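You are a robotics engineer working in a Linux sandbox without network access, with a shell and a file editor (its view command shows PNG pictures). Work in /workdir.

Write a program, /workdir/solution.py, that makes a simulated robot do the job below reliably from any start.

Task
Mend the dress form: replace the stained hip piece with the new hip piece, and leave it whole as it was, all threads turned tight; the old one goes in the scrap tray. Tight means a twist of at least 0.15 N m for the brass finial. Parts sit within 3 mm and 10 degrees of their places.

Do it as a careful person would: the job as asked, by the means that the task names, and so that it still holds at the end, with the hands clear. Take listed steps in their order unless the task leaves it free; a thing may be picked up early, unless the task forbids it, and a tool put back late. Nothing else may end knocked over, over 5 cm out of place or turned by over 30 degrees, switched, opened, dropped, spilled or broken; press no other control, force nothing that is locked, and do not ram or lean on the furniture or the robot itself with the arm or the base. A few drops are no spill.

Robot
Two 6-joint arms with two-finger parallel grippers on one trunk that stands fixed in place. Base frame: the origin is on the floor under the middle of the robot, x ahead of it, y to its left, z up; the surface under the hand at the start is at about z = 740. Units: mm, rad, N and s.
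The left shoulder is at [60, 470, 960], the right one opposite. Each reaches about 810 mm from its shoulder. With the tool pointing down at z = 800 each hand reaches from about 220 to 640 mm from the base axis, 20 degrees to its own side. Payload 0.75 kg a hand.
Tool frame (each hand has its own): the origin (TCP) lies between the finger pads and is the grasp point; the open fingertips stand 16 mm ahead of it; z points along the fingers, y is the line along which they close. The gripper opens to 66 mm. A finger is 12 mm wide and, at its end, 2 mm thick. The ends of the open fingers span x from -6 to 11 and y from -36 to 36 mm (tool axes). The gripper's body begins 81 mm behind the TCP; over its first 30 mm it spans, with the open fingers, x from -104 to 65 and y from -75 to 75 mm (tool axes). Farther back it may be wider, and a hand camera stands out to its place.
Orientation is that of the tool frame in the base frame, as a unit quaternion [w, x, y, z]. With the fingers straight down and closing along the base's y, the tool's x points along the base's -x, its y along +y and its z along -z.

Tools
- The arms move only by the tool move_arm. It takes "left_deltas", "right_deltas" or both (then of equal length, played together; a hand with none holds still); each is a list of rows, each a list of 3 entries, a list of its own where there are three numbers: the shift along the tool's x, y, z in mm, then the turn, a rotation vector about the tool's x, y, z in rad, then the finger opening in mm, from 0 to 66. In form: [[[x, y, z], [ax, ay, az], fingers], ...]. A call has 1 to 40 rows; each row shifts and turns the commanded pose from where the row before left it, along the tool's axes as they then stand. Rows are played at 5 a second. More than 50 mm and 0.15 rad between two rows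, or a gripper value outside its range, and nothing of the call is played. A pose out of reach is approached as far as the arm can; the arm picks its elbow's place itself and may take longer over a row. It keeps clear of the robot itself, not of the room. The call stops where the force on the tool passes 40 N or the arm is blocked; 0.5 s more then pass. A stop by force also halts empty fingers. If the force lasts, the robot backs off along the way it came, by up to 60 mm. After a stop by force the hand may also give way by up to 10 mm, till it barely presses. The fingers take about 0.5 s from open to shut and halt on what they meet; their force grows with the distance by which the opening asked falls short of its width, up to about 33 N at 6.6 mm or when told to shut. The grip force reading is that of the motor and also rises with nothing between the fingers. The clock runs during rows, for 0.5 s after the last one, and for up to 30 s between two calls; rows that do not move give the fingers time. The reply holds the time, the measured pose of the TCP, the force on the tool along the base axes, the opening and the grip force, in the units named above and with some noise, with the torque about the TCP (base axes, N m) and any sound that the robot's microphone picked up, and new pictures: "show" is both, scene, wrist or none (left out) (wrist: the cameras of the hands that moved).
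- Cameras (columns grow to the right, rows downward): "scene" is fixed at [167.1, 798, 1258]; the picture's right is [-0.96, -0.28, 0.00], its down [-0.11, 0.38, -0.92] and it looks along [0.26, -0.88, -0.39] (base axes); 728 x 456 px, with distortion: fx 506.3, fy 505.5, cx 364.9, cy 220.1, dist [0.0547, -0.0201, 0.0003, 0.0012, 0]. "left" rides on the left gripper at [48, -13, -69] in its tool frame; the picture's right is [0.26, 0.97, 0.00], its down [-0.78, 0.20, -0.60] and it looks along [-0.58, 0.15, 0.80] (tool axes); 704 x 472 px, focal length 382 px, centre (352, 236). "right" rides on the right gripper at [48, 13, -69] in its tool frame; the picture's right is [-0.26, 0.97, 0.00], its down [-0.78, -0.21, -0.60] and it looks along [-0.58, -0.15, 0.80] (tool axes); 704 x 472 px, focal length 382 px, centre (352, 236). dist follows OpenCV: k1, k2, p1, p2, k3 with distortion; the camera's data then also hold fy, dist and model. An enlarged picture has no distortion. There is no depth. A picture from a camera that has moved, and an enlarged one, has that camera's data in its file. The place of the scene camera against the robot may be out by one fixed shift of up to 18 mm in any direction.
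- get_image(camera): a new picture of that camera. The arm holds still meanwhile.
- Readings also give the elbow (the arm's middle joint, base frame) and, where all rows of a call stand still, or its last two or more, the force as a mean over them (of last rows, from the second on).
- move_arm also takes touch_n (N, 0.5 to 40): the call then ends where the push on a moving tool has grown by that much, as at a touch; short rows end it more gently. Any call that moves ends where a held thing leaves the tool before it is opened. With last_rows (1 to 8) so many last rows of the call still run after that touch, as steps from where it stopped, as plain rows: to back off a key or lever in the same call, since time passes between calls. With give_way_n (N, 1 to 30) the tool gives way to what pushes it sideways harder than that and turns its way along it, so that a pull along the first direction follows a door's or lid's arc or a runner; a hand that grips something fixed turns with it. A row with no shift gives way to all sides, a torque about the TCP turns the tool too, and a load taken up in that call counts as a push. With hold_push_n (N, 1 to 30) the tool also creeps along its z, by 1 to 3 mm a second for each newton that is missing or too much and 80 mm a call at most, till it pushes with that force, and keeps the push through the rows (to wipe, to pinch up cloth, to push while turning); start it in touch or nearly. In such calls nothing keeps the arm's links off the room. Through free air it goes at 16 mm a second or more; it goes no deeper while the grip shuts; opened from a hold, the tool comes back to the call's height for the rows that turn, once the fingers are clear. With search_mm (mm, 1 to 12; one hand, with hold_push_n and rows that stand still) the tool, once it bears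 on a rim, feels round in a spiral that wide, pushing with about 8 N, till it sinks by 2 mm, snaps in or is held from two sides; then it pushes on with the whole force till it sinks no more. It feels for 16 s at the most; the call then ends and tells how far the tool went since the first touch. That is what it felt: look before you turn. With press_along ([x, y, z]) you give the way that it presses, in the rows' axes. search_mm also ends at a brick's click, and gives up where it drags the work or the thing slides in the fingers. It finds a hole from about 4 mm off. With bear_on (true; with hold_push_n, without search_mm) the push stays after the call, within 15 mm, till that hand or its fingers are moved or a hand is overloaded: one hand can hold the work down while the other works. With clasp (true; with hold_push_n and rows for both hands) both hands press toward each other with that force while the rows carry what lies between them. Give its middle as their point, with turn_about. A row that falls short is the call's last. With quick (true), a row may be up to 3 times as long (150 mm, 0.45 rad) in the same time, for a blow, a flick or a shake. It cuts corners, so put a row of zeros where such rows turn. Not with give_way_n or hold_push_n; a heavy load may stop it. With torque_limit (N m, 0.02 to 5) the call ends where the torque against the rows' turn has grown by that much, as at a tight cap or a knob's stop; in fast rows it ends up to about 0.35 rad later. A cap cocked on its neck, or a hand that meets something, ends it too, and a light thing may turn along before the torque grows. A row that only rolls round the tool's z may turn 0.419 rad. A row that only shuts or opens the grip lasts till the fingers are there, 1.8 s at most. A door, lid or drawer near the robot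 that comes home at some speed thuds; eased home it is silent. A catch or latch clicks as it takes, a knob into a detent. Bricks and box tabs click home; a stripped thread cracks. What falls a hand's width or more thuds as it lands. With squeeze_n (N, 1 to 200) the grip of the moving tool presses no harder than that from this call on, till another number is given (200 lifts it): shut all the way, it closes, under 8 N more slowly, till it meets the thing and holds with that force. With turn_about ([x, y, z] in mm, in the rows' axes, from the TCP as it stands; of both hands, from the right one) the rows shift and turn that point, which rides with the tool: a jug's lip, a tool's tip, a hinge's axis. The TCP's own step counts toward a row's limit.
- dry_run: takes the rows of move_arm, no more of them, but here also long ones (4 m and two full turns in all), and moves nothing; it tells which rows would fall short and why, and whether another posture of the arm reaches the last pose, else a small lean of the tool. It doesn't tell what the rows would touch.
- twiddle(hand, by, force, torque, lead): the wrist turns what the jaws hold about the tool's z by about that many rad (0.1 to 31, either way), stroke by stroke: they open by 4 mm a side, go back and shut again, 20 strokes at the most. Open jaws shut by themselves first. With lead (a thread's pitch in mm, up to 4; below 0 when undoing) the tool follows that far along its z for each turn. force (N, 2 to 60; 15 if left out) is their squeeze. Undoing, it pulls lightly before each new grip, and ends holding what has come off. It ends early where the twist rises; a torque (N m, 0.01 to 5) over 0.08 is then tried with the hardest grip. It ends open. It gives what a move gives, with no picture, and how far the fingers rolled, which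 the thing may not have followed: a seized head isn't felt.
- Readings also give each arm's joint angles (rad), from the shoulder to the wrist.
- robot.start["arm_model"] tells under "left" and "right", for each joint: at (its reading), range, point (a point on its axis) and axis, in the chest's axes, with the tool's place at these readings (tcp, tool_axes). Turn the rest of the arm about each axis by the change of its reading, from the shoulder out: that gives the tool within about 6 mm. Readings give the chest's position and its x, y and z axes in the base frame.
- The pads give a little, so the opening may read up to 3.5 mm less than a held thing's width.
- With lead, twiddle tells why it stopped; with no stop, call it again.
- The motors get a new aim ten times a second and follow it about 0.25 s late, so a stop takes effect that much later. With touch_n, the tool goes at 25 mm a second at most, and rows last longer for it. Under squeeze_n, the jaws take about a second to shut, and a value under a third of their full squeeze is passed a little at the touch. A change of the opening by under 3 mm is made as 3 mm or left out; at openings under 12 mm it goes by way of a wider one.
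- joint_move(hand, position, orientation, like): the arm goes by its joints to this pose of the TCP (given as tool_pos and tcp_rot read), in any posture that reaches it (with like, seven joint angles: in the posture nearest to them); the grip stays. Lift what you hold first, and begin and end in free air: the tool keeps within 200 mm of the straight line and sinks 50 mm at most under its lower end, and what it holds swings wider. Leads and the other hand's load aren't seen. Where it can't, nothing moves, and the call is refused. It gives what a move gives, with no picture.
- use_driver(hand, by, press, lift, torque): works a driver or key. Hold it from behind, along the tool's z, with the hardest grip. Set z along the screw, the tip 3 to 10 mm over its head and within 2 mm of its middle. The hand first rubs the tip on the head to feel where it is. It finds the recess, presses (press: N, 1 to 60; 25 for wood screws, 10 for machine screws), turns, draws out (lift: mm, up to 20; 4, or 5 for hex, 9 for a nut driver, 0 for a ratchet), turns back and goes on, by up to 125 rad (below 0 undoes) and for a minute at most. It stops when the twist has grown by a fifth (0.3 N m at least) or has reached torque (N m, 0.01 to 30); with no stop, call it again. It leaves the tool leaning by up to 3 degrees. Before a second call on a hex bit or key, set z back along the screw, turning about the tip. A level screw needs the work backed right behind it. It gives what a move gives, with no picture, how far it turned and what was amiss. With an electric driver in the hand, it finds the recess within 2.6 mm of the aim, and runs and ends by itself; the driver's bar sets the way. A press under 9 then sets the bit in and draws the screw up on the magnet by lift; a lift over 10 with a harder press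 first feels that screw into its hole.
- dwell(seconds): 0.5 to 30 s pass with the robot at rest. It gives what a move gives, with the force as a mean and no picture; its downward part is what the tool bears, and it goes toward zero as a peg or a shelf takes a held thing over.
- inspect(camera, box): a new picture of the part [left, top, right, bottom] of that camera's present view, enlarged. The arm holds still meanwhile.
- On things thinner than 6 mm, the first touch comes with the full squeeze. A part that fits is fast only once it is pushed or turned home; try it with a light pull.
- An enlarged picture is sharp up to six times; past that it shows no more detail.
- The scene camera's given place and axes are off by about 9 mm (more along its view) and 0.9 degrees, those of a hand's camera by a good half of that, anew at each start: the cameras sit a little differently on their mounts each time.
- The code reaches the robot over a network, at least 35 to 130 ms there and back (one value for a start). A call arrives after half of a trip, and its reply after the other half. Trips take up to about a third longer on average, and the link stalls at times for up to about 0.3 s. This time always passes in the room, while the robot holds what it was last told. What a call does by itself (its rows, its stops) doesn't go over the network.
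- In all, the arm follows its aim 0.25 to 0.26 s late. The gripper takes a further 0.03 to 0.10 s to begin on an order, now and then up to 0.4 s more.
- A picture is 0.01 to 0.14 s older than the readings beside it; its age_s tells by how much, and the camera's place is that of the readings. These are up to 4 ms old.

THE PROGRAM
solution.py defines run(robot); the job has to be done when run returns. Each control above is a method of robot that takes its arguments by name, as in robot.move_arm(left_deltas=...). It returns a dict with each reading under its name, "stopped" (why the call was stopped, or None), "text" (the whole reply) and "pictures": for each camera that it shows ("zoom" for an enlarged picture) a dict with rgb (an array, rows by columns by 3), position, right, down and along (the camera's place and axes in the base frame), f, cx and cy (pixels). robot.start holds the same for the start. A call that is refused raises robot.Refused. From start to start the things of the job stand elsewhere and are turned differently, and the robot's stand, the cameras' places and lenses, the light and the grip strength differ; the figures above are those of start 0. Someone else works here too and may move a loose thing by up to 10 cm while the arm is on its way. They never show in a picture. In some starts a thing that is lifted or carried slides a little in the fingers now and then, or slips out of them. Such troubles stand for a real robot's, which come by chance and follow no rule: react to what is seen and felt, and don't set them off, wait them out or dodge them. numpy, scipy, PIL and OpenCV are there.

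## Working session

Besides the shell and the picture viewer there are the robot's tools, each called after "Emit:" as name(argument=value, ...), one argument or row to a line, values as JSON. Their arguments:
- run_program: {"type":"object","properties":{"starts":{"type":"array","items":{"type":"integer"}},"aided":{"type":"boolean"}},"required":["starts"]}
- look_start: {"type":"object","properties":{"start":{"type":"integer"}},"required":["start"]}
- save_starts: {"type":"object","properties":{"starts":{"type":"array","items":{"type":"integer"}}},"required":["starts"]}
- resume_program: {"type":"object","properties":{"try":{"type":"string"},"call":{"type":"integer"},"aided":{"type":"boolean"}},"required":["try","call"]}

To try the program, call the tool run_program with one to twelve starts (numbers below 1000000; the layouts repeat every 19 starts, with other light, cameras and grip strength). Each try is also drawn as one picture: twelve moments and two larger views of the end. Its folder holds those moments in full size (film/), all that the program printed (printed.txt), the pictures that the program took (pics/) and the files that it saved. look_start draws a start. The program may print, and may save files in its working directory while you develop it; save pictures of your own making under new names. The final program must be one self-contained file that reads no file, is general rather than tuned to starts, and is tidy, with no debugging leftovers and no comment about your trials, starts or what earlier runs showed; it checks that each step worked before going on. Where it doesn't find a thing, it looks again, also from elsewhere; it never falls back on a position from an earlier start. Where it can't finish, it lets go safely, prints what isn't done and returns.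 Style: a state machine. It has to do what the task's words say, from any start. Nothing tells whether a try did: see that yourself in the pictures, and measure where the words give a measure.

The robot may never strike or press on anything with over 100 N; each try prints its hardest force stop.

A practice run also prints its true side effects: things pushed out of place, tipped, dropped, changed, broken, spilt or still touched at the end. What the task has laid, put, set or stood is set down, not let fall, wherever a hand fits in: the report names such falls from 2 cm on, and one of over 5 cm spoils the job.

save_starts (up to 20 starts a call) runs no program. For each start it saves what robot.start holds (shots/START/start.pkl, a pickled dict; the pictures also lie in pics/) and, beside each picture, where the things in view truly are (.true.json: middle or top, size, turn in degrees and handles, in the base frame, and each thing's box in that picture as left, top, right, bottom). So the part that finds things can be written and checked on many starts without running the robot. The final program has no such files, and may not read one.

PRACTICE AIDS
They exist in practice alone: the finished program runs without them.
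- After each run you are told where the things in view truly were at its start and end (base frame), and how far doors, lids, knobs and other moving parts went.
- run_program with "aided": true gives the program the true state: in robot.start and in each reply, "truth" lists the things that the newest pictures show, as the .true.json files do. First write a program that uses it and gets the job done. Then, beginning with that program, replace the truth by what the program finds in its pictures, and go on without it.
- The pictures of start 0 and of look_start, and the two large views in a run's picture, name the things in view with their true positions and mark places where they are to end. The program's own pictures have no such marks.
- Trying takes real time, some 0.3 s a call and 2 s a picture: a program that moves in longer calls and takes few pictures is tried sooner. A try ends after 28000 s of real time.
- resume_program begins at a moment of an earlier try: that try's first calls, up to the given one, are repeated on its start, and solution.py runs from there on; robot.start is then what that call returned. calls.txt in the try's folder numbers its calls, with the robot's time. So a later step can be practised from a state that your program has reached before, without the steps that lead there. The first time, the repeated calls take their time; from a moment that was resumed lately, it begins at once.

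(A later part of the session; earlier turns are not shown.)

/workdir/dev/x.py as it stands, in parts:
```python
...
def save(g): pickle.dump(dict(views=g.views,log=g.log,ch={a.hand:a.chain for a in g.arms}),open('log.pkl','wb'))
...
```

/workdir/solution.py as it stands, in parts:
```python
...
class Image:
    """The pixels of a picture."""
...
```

Emit:
run_program(
  starts=[51,52,53,54,55,56,57,58,59,60],
)

```text
start 51: the program ran to its end; ended at 1199 s after 582 calls; force stops 0; side effects: none; picture: runs/041_start51/film.png
truly, at the start (base frame, mm): dress form stand middle [304.0, 55.0, 851.0], turned -40.0 degrees; new hip piece middle [320.0, 382.0, 777.0], turned -164.0 degrees; bust piece middle [302.0, 53.0, 894.0], turned -40.0 degrees; oak neck ring middle [304.0, 55.0, 943.0], turned -40.0 degrees; brass finial middle [304.0, 55.0, 964.0], turned -40.0 degrees; stained hip piece middle [304.0, 55.0, 819.0], turned -40.0 degrees; form scrap top [394.0, -290.0, 744.0], turned -90.0 degrees; spare part board middle [313.0, 278.0, 746.0], turned -110.0 degrees; scrap tray middle [394.0, -290.0, 757.0], turned -90.0 degrees
truly, at the end (base frame, mm): dress form stand middle [304.0, 54.0, 851.0], turned -40.0 degrees; new hip piece middle [304.0, 55.0, 819.0], turned -38.0 degrees; bust piece middle [303.0, 53.0, 894.0], turned -41.0 degrees; oak neck ring middle [304.0, 55.0, 943.0], turned -42.0 degrees; brass finial middle [304.0, 54.0, 964.0], turned -64.0 degrees; stained hip piece middle [393.0, -289.0, 775.0], turned -90.0 degrees; spare part board middle [313.0, 278.0, 746.0], turned -110.0 degrees; scrap tray middle [394.0, -290.0, 757.0], turned -91.0 degrees
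The finial is tightened to 0.23 N m.
The dress form is mended and the stained hip piece is in the scrap tray.

start 52: the program ran to its end; ended at 1420 s after 741 calls; force stops 0; side effects: none; picture: runs/041_start52/film.png
truly, at the start (base frame, mm): dress form stand middle [479.0, 67.0, 851.0], turned -112.0 degrees; new hip piece middle [349.0, 294.0, 781.0], turned 16.0 degrees; bust piece middle [477.0, 68.0, 894.0], turned -112.0 degrees; oak neck ring middle [479.0, 67.0, 943.0], turned -112.0 degrees; brass finial middle [479.0, 67.0, 964.0], turned -112.0 degrees; stained hip piece middle [479.0, 67.0, 819.0], turned -112.0 degrees; form scrap top [341.0, -215.0, 744.0], turned -82.0 degrees; scrap tray middle [341.0, -215.0, 757.0], turned -82.0 degrees; spare part board middle [426.0, 337.0, 746.0], turned -71.0 degrees
truly, at the end (base frame, mm): dress form stand middle [483.0, 69.0, 851.0], turned -114.0 degrees; new hip piece middle [483.0, 69.0, 819.0], turned 65.0 degrees; bust piece middle [481.0, 70.0, 894.0], turned -113.0 degrees; oak neck ring middle [484.0, 69.0, 943.0], turned -145.0 degrees; brass finial middle [483.0, 69.0, 964.0], turned 24.0 degrees; stained hip piece middle [342.0, -214.0, 775.0], turned -7.0 degrees; form scrap top [341.0, -215.0, 744.0], turned -82.0 degrees; spare part board middle [426.0, 337.0, 746.0], turned -71.0 degrees
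TAKE: the bust piece is not where it was
The finial is tightened to 0.30 N m.
The dress form is mended and the stained hip piece is in the scrap tray.

start 53: the program ran to its end; ended at 1198 s after 578 calls; force stops 0; side effects: none; picture: runs/041_start53/film.png
truly, at the start (base frame, mm): dress form stand middle [482.0, 145.0, 851.0], turned -81.0 degrees; new hip piece middle [418.0, 456.0, 781.0], turned -70.0 degrees; bust piece middle [480.0, 144.0, 894.0], turned -81.0 degrees; oak neck ring middle [482.0, 145.0, 943.0], turned -81.0 degrees; brass finial middle [482.0, 145.0, 964.0], turned -81.0 degrees; stained hip piece middle [482.0, 145.0, 819.0], turned -81.0 degrees; form scrap top [438.0, -192.0, 744.0], turned -71.0 degrees; spare part board middle [471.0, 388.0, 746.0], turned -63.0 degrees
truly, at the end (base frame, mm): dress form stand middle [484.0, 148.0, 851.0], turned -80.0 degrees; new hip piece middle [484.0, 148.0, 819.0], turned 102.0 degrees; bust piece middle [482.0, 147.0, 894.0], turned -79.0 degrees; oak neck ring middle [485.0, 148.0, 943.0], turned -15.0 degrees; brass finial middle [484.0, 148.0, 964.0], turned -93.0 degrees; stained hip piece middle [427.0, -158.0, 775.0], turned -41.0 degrees; form scrap top [438.0, -192.0, 744.0], turned -71.0 degrees; spare part board middle [471.0, 388.0, 746.0], turned -63.0 degrees
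TAKE: the left arm stopped in row 9 (left hand): the held thing left the tool; the commanded pose is now the measured one
The finial is tightened to 0.22 N m.
The dress form is mended and the stained hip piece is in the scrap tray.

start 54: the program ran to its end; ended at 1434 s after 727 calls; force stops 0; side effects: none; picture: runs/041_start54/film.png
truly, at the start (base frame, mm): dress form stand middle [503.0, 101.0, 851.0], turned -124.0 degrees; new hip piece middle [430.0, 426.0, 777.0], turned -5.0 degrees; bust piece middle [501.0, 102.0, 894.0], turned -124.0 degrees; oak neck ring middle [503.0, 101.0, 943.0], turned -124.0 degrees; brass finial middle [503.0, 101.0, 964.0], turned -124.0 degrees; stained hip piece middle [503.0, 101.0, 819.0], turned -124.0 degrees; form scrap top [396.0, -251.0, 744.0], turned -52.0 degrees; spare part board middle [447.0, 329.0, 746.0], turned -91.0 degrees; scrap tray middle [396.0, -251.0, 757.0], turned -52.0 degrees
truly, at the end (base frame, mm): dress form stand middle [502.0, 102.0, 851.0], turned -122.0 degrees; new hip piece middle [502.0, 102.0, 819.0], turned 55.0 degrees; bust piece middle [500.0, 103.0, 894.0], turned -124.0 degrees; oak neck ring middle [501.0, 102.0, 943.0], turned 84.0 degrees; brass finial middle [502.0, 102.0, 964.0], turned -125.0 degrees; stained hip piece middle [396.0, -251.0, 775.0], turned 112.0 degrees; form scrap top [396.0, -251.0, 744.0], turned -52.0 degrees; spare part board middle [447.0, 329.0, 746.0], turned -91.0 degrees; scrap tray middle [396.0, -251.0, 757.0], turned -52.0 degrees
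PUT: the left arm stopped in row 25 (left hand): the held thing left the tool; the commanded pose is now the measured one
The finial is tightened to 0.22 N m.
The dress form is mended and the stained hip piece is in the scrap tray.

start 55: the program ran to its end; ended at 1222 s after 635 calls; force stops 0; side effects: none; picture: runs/041_start55/film.png
truly, at the start (base frame, mm): dress form stand middle [453.0, -52.0, 851.0], turned -98.0 degrees; new hip piece middle [513.0, 203.0, 783.0], turned -14.0 degrees; bust piece middle [451.0, -52.0, 894.0], turned -98.0 degrees; oak neck ring middle [453.0, -52.0, 943.0], turned -98.0 degrees; brass finial middle [453.0, -52.0, 964.0], turned -98.0 degrees; stained hip piece middle [453.0, -52.0, 819.0], turned -98.0 degrees; form scrap top [398.0, -360.0, 744.0], turned -76.0 degrees; scrap tray middle [398.0, -360.0, 757.0], turned -76.0 degrees; spare part board middle [467.0, 247.0, 746.0], turned -88.0 degrees
truly, at the end (base frame, mm): dress form stand middle [456.0, -56.0, 851.0], turned -99.0 degrees; new hip piece middle [455.0, -56.0, 819.0], turned -99.0 degrees; bust piece middle [453.0, -56.0, 894.0], turned -102.0 degrees; oak neck ring middle [455.0, -56.0, 943.0], turned -117.0 degrees; brass finial middle [456.0, -56.0, 964.0], turned 0.0 degrees; stained hip piece middle [398.0, -358.0, 775.0], turned -76.0 degrees; form scrap top [399.0, -359.0, 744.0], turned -76.0 degrees; scrap tray middle [399.0, -359.0, 757.0], turned -76.0 degrees
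The finial is tightened to 0.23 N m.
The dress form is mended and the stained hip piece is in the scrap tray.

start 56: the program ran to its end; ended at 1302 s after 676 calls; force stops 0; side effects: none; picture: runs/041_start56/film.png
truly, at the start (base frame, mm): dress form stand middle [500.0, -94.0, 851.0], turned -49.0 degrees; new hip piece middle [503.0, 287.0, 778.0], turned 31.0 degrees; bust piece middle [498.0, -95.0, 894.0], turned -49.0 degrees; oak neck ring middle [500.0, -94.0, 943.0], turned -49.0 degrees; brass finial middle [500.0, -94.0, 964.0], turned -49.0 degrees; stained hip piece middle [500.0, -94.0, 819.0], turned -49.0 degrees; form scrap top [358.0, -342.0, 744.0], turned -92.0 degrees; scrap tray middle [358.0, -342.0, 757.0], turned -92.0 degrees; spare part board middle [428.0, 217.0, 746.0], turned -117.0 degrees
truly, at the end (base frame, mm): dress form stand middle [503.0, -95.0, 851.0], turned -46.0 degrees; new hip piece middle [503.0, -95.0, 819.0], turned -43.0 degrees; bust piece middle [501.0, -96.0, 894.0], turned -44.0 degrees; oak neck ring middle [503.0, -93.0, 943.0], turned -34.0 degrees; brass finial middle [503.0, -95.0, 964.0], turned 112.0 degrees; stained hip piece middle [359.0, -341.0, 775.0], turned -17.0 degrees; form scrap top [358.0, -342.0, 744.0], turned -92.0 degrees; scrap tray middle [358.0, -342.0, 757.0], turned -92.0 degrees
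The finial is tightened to 0.25 N m.
The dress form is mended and the stained hip piece is in the scrap tray.

start 57: the program ran to its end; ended at 1219 s after 593 calls; force stops 0; side effects: none; picture: runs/041_start57/film.png
truly, at the start (base frame, mm): dress form stand middle [465.0, 86.0, 851.0], turned -110.0 degrees; new hip piece middle [253.0, 279.0, 783.0], turned -70.0 degrees; bust piece middle [463.0, 86.0, 894.0], turned -110.0 degrees; oak neck ring middle [465.0, 86.0, 943.0], turned -110.0 degrees; brass finial middle [465.0, 86.0, 964.0], turned -110.0 degrees; stained hip piece middle [465.0, 86.0, 819.0], turned -110.0 degrees; form scrap top [357.0, -320.0, 744.0], turned -91.0 degrees; spare part board middle [293.0, 277.0, 746.0], turned -68.0 degrees; dress form leaflet middle [669.0, 122.0, 873.0], turned -92.0 degrees; scrap tray middle [357.0, -320.0, 757.0], turned -91.0 degrees
truly, at the end (base frame, mm): dress form stand middle [467.0, 88.0, 851.0], turned -112.0 degrees; new hip piece middle [467.0, 88.0, 819.0], turned 66.0 degrees; bust piece middle [465.0, 89.0, 894.0], turned -111.0 degrees; oak neck ring middle [467.0, 89.0, 943.0], turned 9.0 degrees; brass finial middle [467.0, 88.0, 964.0], turned -26.0 degrees; stained hip piece middle [357.0, -306.0, 775.0], turned 89.0 degrees; scrap tray middle [357.0, -320.0, 757.0], turned -91.0 degrees; spare part board middle [293.0, 277.0, 746.0], turned -68.0 degrees
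The finial is tightened to 0.23 N m.
The dress form is mended and the stained hip piece is in the scrap tray.

start 58: the program ran to its end; ended at 1225 s after 574 calls; force stops 0; side effects: none; picture: runs/041_start58/film.png
truly, at the start (base frame, mm): dress form stand middle [308.0, -106.0, 851.0], turned -68.0 degrees; new hip piece middle [354.0, 313.0, 777.0], turned 20.0 degrees; bust piece middle [306.0, -106.0, 894.0], turned -68.0 degrees; oak neck ring middle [308.0, -106.0, 943.0], turned -69.0 degrees; brass finial middle [308.0, -106.0, 964.0], turned -68.0 degrees; stained hip piece middle [308.0, -106.0, 819.0], turned -68.0 degrees; form scrap top [336.0, -313.0, 744.0], turned -65.0 degrees; scrap tray middle [336.0, -313.0, 757.0], turned -65.0 degrees; spare part board middle [325.0, 213.0, 746.0], turned -89.0 degrees
truly, at the end (base frame, mm): dress form stand middle [310.0, -107.0, 851.0], turned -67.0 degrees; new hip piece middle [310.0, -107.0, 819.0], turned 113.0 degrees; bust piece middle [308.0, -108.0, 894.0], turned -70.0 degrees; oak neck ring middle [310.0, -108.0, 943.0], turned 93.0 degrees; brass finial middle [310.0, -107.0, 964.0], turned 162.0 degrees; stained hip piece middle [332.0, -313.0, 775.0], turned -64.0 degrees; form scrap top [336.0, -313.0, 744.0], turned -65.0 degrees; scrap tray middle [336.0, -313.0, 757.0], turned -65.0 degrees
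The finial is tightened to 0.24 N m.
The dress form is mended and the stained hip piece is in the scrap tray.

start 59: the program ran to its end; ended at 1393 s after 662 calls; force stops 0; side effects: none; picture: runs/041_start59/film.png
truly, at the start (base frame, mm): dress form stand middle [367.0, 1.0, 851.0], turned -23.0 degrees; new hip piece middle [450.0, 221.0, 783.0], turned 129.0 degrees; bust piece middle [366.0, -1.0, 894.0], turned -23.0 degrees; oak neck ring middle [367.0, 1.0, 943.0], turned -23.0 degrees; brass finial middle [367.0, 1.0, 964.0], turned -23.0 degrees; stained hip piece middle [367.0, 1.0, 819.0], turned -23.0 degrees; form scrap top [430.0, -207.0, 744.0], turned -90.0 degrees; scrap tray middle [430.0, -207.0, 757.0], turned -90.0 degrees; spare part board middle [395.0, 268.0, 746.0], turned -121.0 degrees
truly, at the end (base frame, mm): dress form stand middle [367.0, 0.0, 851.0], turned -23.0 degrees; new hip piece middle [367.0, 0.0, 819.0], turned 158.0 degrees; bust piece middle [367.0, -2.0, 894.0], turned -21.0 degrees; oak neck ring middle [367.0, -1.0, 943.0], turned -113.0 degrees; brass finial middle [367.0, 0.0, 964.0], turned 111.0 degrees; stained hip piece middle [428.0, -218.0, 775.0], turned 75.0 degrees; form scrap top [430.0, -207.0, 744.0], turned -90.0 degrees; spare part board middle [395.0, 268.0, 746.0], turned -121.0 degrees
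TAKE: the stained hip piece is not where it was
TAKE: the stained hip piece is not where it was
The finial is tightened to 0.24 N m.
The dress form is mended and the stained hip piece is in the scrap tray.

start 60: the program ran to its end; ended at 1211 s after 582 calls; force stops 0; side effects: none; picture: runs/041_start60/film.png
truly, at the start (base frame, mm): dress form stand middle [428.0, -58.0, 851.0], turned -35.0 degrees; new hip piece middle [502.0, 256.0, 783.0], turned -180.0 degrees; bust piece middle [427.0, -60.0, 894.0], turned -35.0 degrees; oak neck ring middle [428.0, -58.0, 943.0], turned -35.0 degrees; brass finial middle [428.0, -58.0, 964.0], turned -35.0 degrees; stained hip piece middle [428.0, -58.0, 819.0], turned -35.0 degrees; form scrap top [393.0, -287.0, 744.0], turned -125.0 degrees; spare part board middle [443.0, 245.0, 746.0], turned -71.0 degrees; scrap tray middle [393.0, -287.0, 757.0], turned -125.0 degrees
truly, at the end (base frame, mm): dress form stand middle [428.0, -59.0, 851.0], turned -35.0 degrees; new hip piece middle [429.0, -59.0, 819.0], turned 146.0 degrees; bust piece middle [427.0, -61.0, 894.0], turned -33.0 degrees; oak neck ring middle [429.0, -59.0, 943.0], turned -49.0 degrees; brass finial middle [428.0, -59.0, 964.0], turned -19.0 degrees; stained hip piece middle [394.0, -287.0, 775.0], turned -35.0 degrees; form scrap top [395.0, -286.0, 744.0], turned -125.0 degrees; scrap tray middle [395.0, -286.0, 757.0], turned -125.0 degrees
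The finial is tightened to 0.26 N m.
The dress form is mended and the stained hip piece is in the scrap tray.
```

```bash
cd /workdir; cmp solution.py snap/solution_041.py && cmp solution.py runs/041_start51/solution.py && echo same; ls runs/041_start53 runs/041_start53/film; python3 - <<'E'
from PIL import Image, ImageDraw
W=Image.new('RGB',(4*480,3*300),'white')
for k,s in enumerate(range(51,61)):
    im=Image.open(f'runs/041_start{s}/film.png').convert('RGB').crop((960,400,1280,600)).resize((480,300),Image.LANCZOS)
    import glob
    f=sorted(glob.glob(f'runs/041_start{s}/film/*'))
    last=[x for x in f if x.endswith(('png','jpg'))][-1]
    im=Image.open(last).convert('RGB');w,h=im.size
    im=im.crop((int(.2*w),int(.2*h),int(.85*w),int(.85*h))).resize((480,300),Image.LANCZOS)
    ImageDraw.Draw(im).text((4,4),f'{s} {last.split("/")[-1]}',fill='yellow')
    W.paste(im,((k%4)*480,(k//4)*300))
W.save('/tmp/ends.png')
E
```

```text
same
runs/041_start53:
calls.txt
film
film.png
pics
printed.txt
solution.py

runs/041_start53/film:
00_0s.png
01_25s.png
02_70s.png
03_133s.png
04_193s.png
05_291s.png
06_365s.png
07_517s.png
08_640s.png
09_796s.png
10_1092s.png
11_1198s.png
```

View /tmp/ends.png

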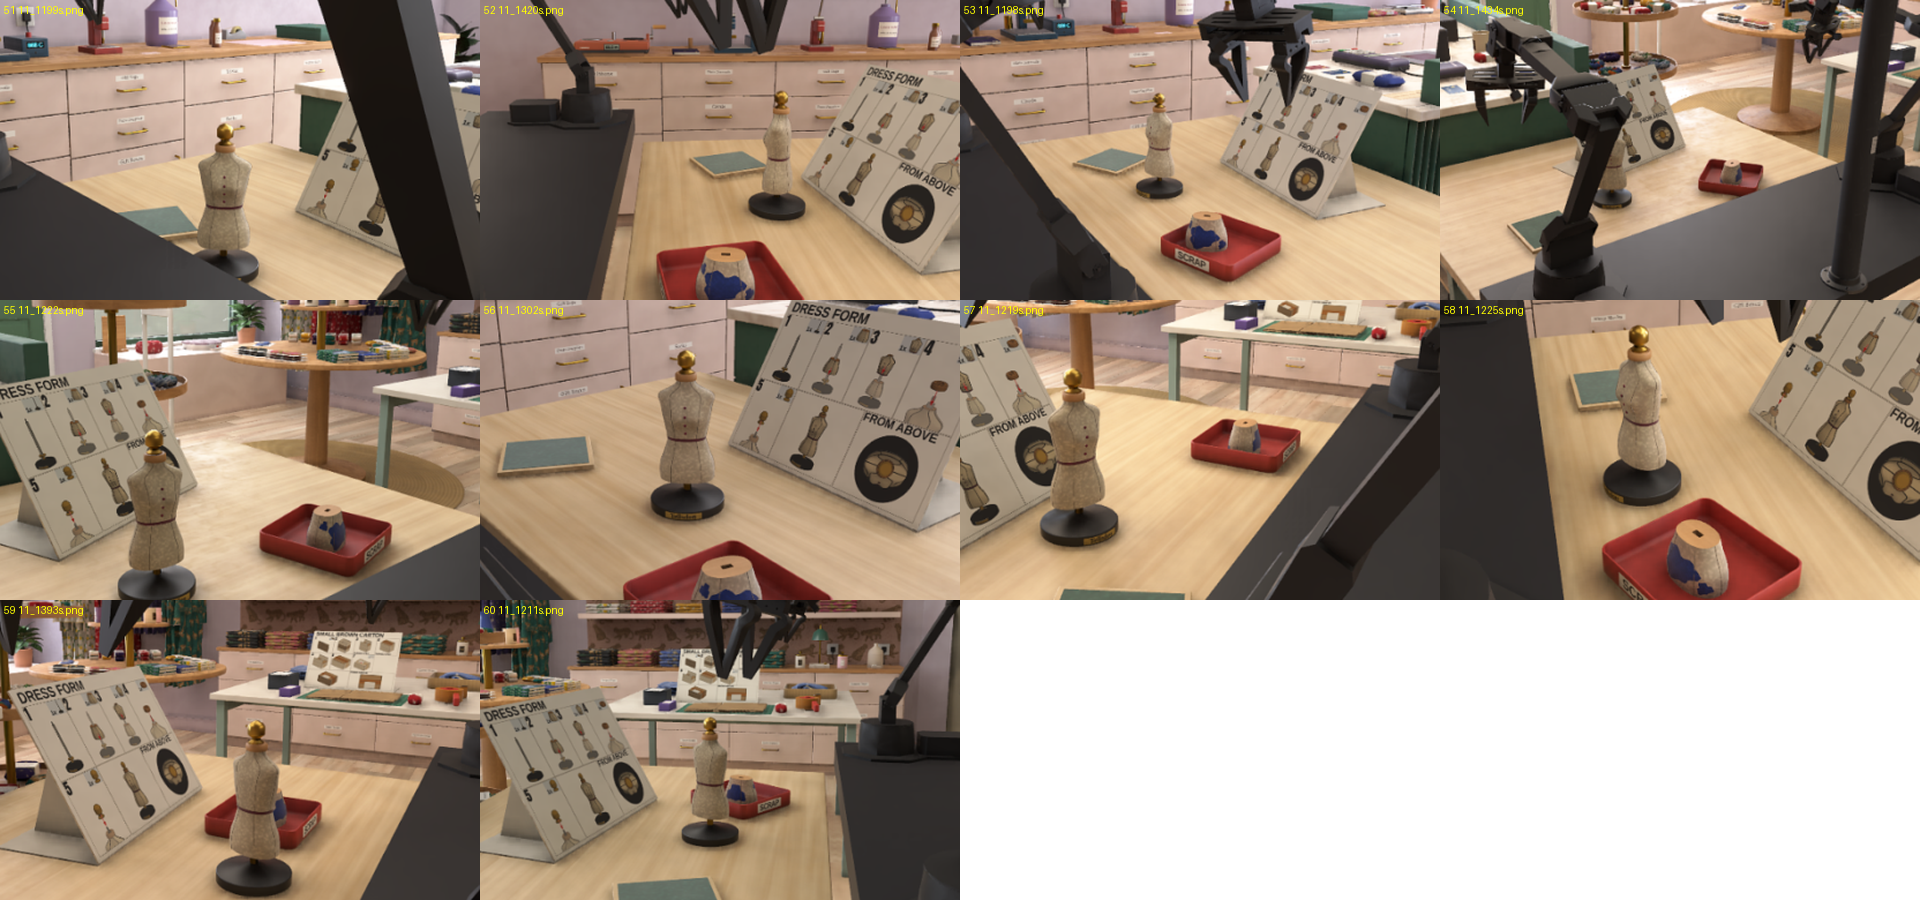

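View /workdir/runs/041_start53/film.png

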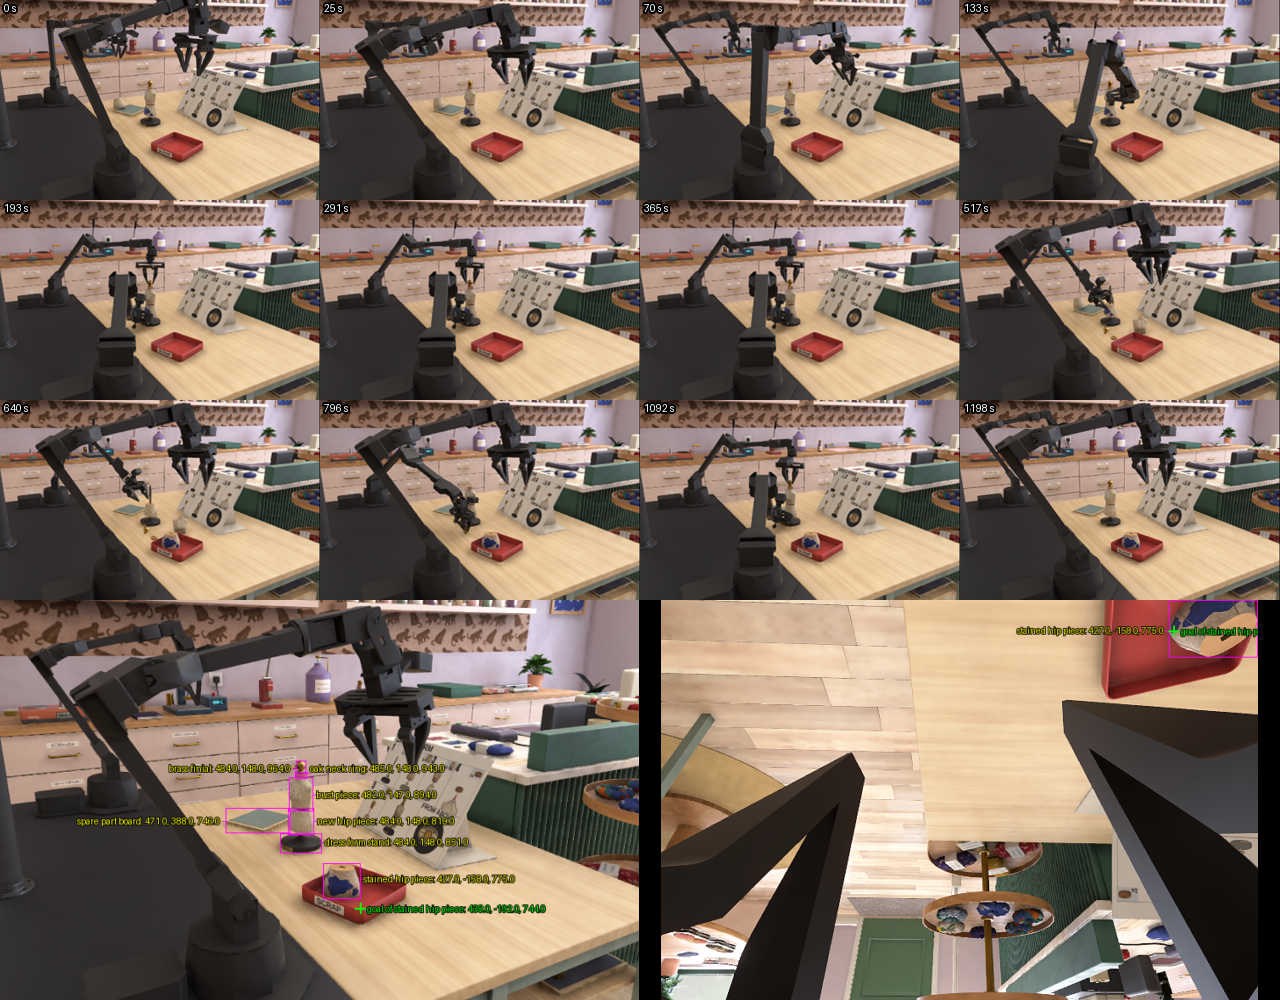

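```bash
cd /workdir; for s in 52 53 54 59; do echo == $s; cat runs/041_start$s/printed.txt; grep -vn 'move_arm$\|inspect$\|get_image$' runs/041_start$s/calls.txt | head -5; ls runs/041_start$s/pics | wc -l; done; grep -n '#' solution.py | cut -c1-150 | head -60; grep -niE 'trial|debug|layout|todo|earlier run|start [0-9]' solution.py; sed -n 1,25p solution.py
```

```text
== 52
TAKE: the bust piece is not where it was
The finial is tightened to 0.30 N m.
The dress form is mended and the stained hip piece is in the scrap tray.
388
== 53
TAKE: the left arm stopped in row 9 (left hand): the held thing left the tool; the commanded pose is now the measured one
The finial is tightened to 0.22 N m.
The dress form is mended and the stained hip piece is in the scrap tray.
340
== 54
PUT: the left arm stopped in row 25 (left hand): the held thing left the tool; the commanded pose is now the measured one
The finial is tightened to 0.22 N m.
The dress form is mended and the stained hip piece is in the scrap tray.
408
== 59
TAKE: the stained hip piece is not where it was
TAKE: the stained hip piece is not where it was
The finial is tightened to 0.24 N m.
The dress form is mended and the stained hip piece is in the scrap tray.
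382
28:# ---------------------------------------------------------------- geometry
149:# -------------------------------------------------------------- kinematics
154:JOINT_GIVE = np.array([0.0028, 0.0022, 0.0028, 0.008, 0.006, 0.08])  # rad for each N m
156:# How an arm differs from its drawing, with the spread to be expected: joint zeros,
157:# camera shift, camera turn, shoulder shift, shoulder lean, link lengths.
270:# ------------------------------------------------------------------ shapes
484:# ------------------------------------------------------------ the things
558:# ------------------------------------------------- pictures and calibration
749:# ------------------------------------------------- fitting shapes to pictures
929:# ------------------------------------------------------- clearance and paths
956:    FAR, MARGIN, ALTITUDE = 60.0, 25.0, 105.0  # on its way the hand stays that high, over any loose part
958:    FINGER_LEEWAY = 5.0  # the fingertips may come that much nearer to the table
1069:# ------------------------------------------------------------------- arms
1276:# ------------------------------------------------------------------ the scene
1278:# Postures of the left arm, high over the table; the right arm mirrors them.
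1285:HOVER, LIFT = 28.0, 50.0  # a part's height over the stud, and over the table, when it is carried off
1286:SEEN, CLEARLY_SEEN = 0.3, 0.55  # shares of a thing's marks that lie on edges
1287:GATES = (80, 40, 16, 6, 2)  # px by which matched picture points may be off, as the calibration gets better
1288:OWN_EYE = 0.25  # a hand is that much surer of its own camera's place than of the other's
1349:# Grips that a part's symmetry repeats are listed once. The dearer ones are for parts that have fallen over.
1388:    # ---- what is where
1447:    # ---- getting about
1485:    # ---- looking
1683:# -------------------------------------------------- choosing arms and grips
1685:REGRIP = 250.0  # what it costs to set a part down and take it anew
1871:# ---------------------------------------------------------- handling parts
2133:# -------------------------------------------------------- turning the finial
2336:# ------------------------------------------------------------------ the job
"""Mends the dress form: swaps the stained hip piece for the new one.

The arms first calibrate themselves from their own pictures. Parts are then
found by fitting their shapes to those pictures, and a state machine takes the
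form apart and builds it up again, checking every step.

Units: mm, rad, N, s; angles named azimuth, dip and roll are in degrees.
"""
import contextlib
import copy
import enum
import functools
import heapq
import itertools
import random

import cv2
import numpy as np
from scipy import ndimage, sparse
from scipy.spatial import ConvexHull, KDTree
from scipy.spatial.transform import Rotation

HANDS = ("left", "right")
UP = np.array([0.0, 0.0, 1.0])
TABLE_Z = 740.0
```

View /workdir/runs/041_start54/film.png

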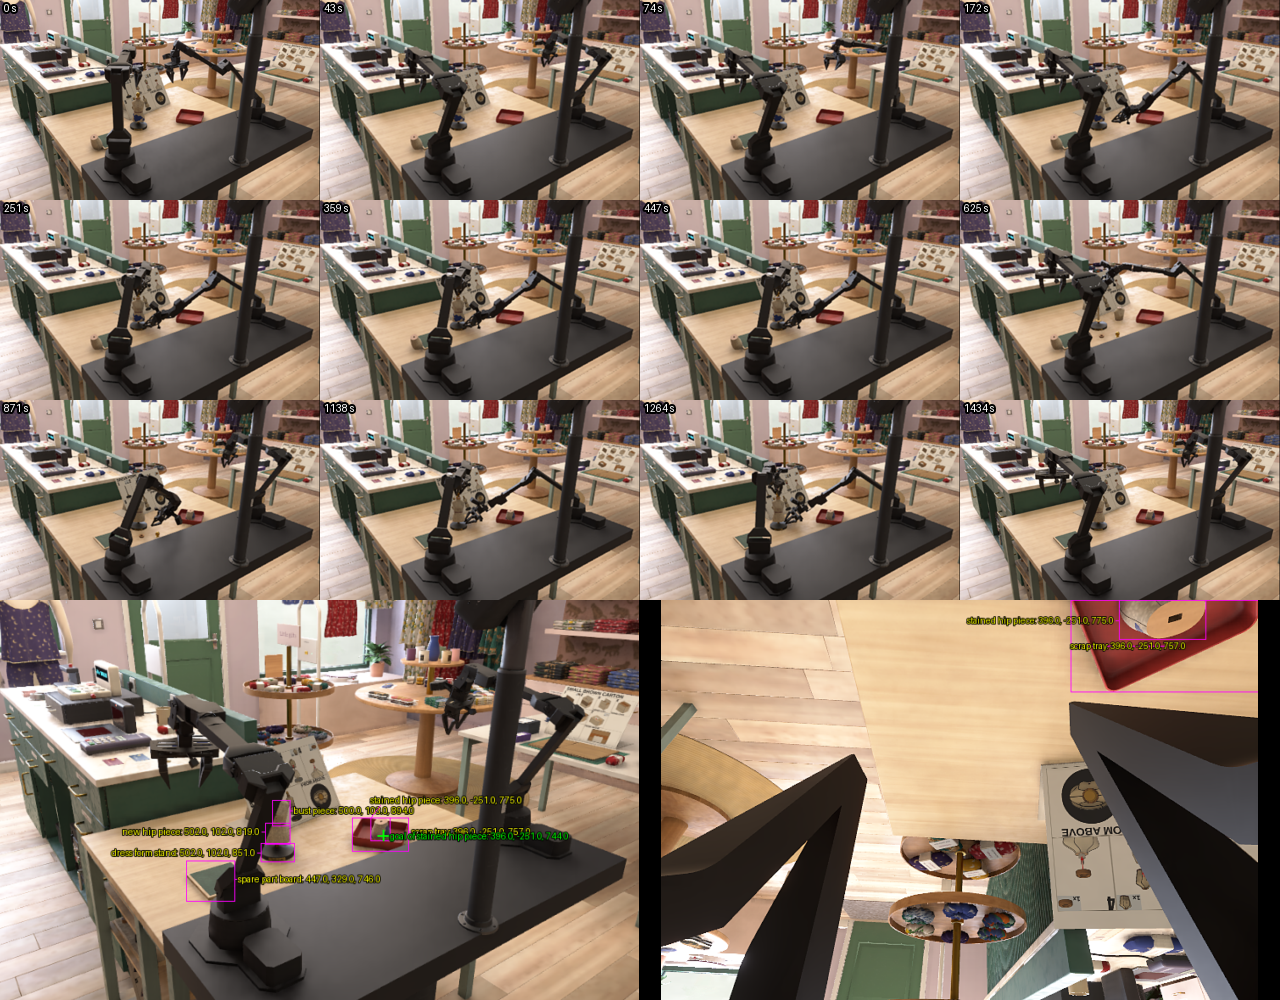

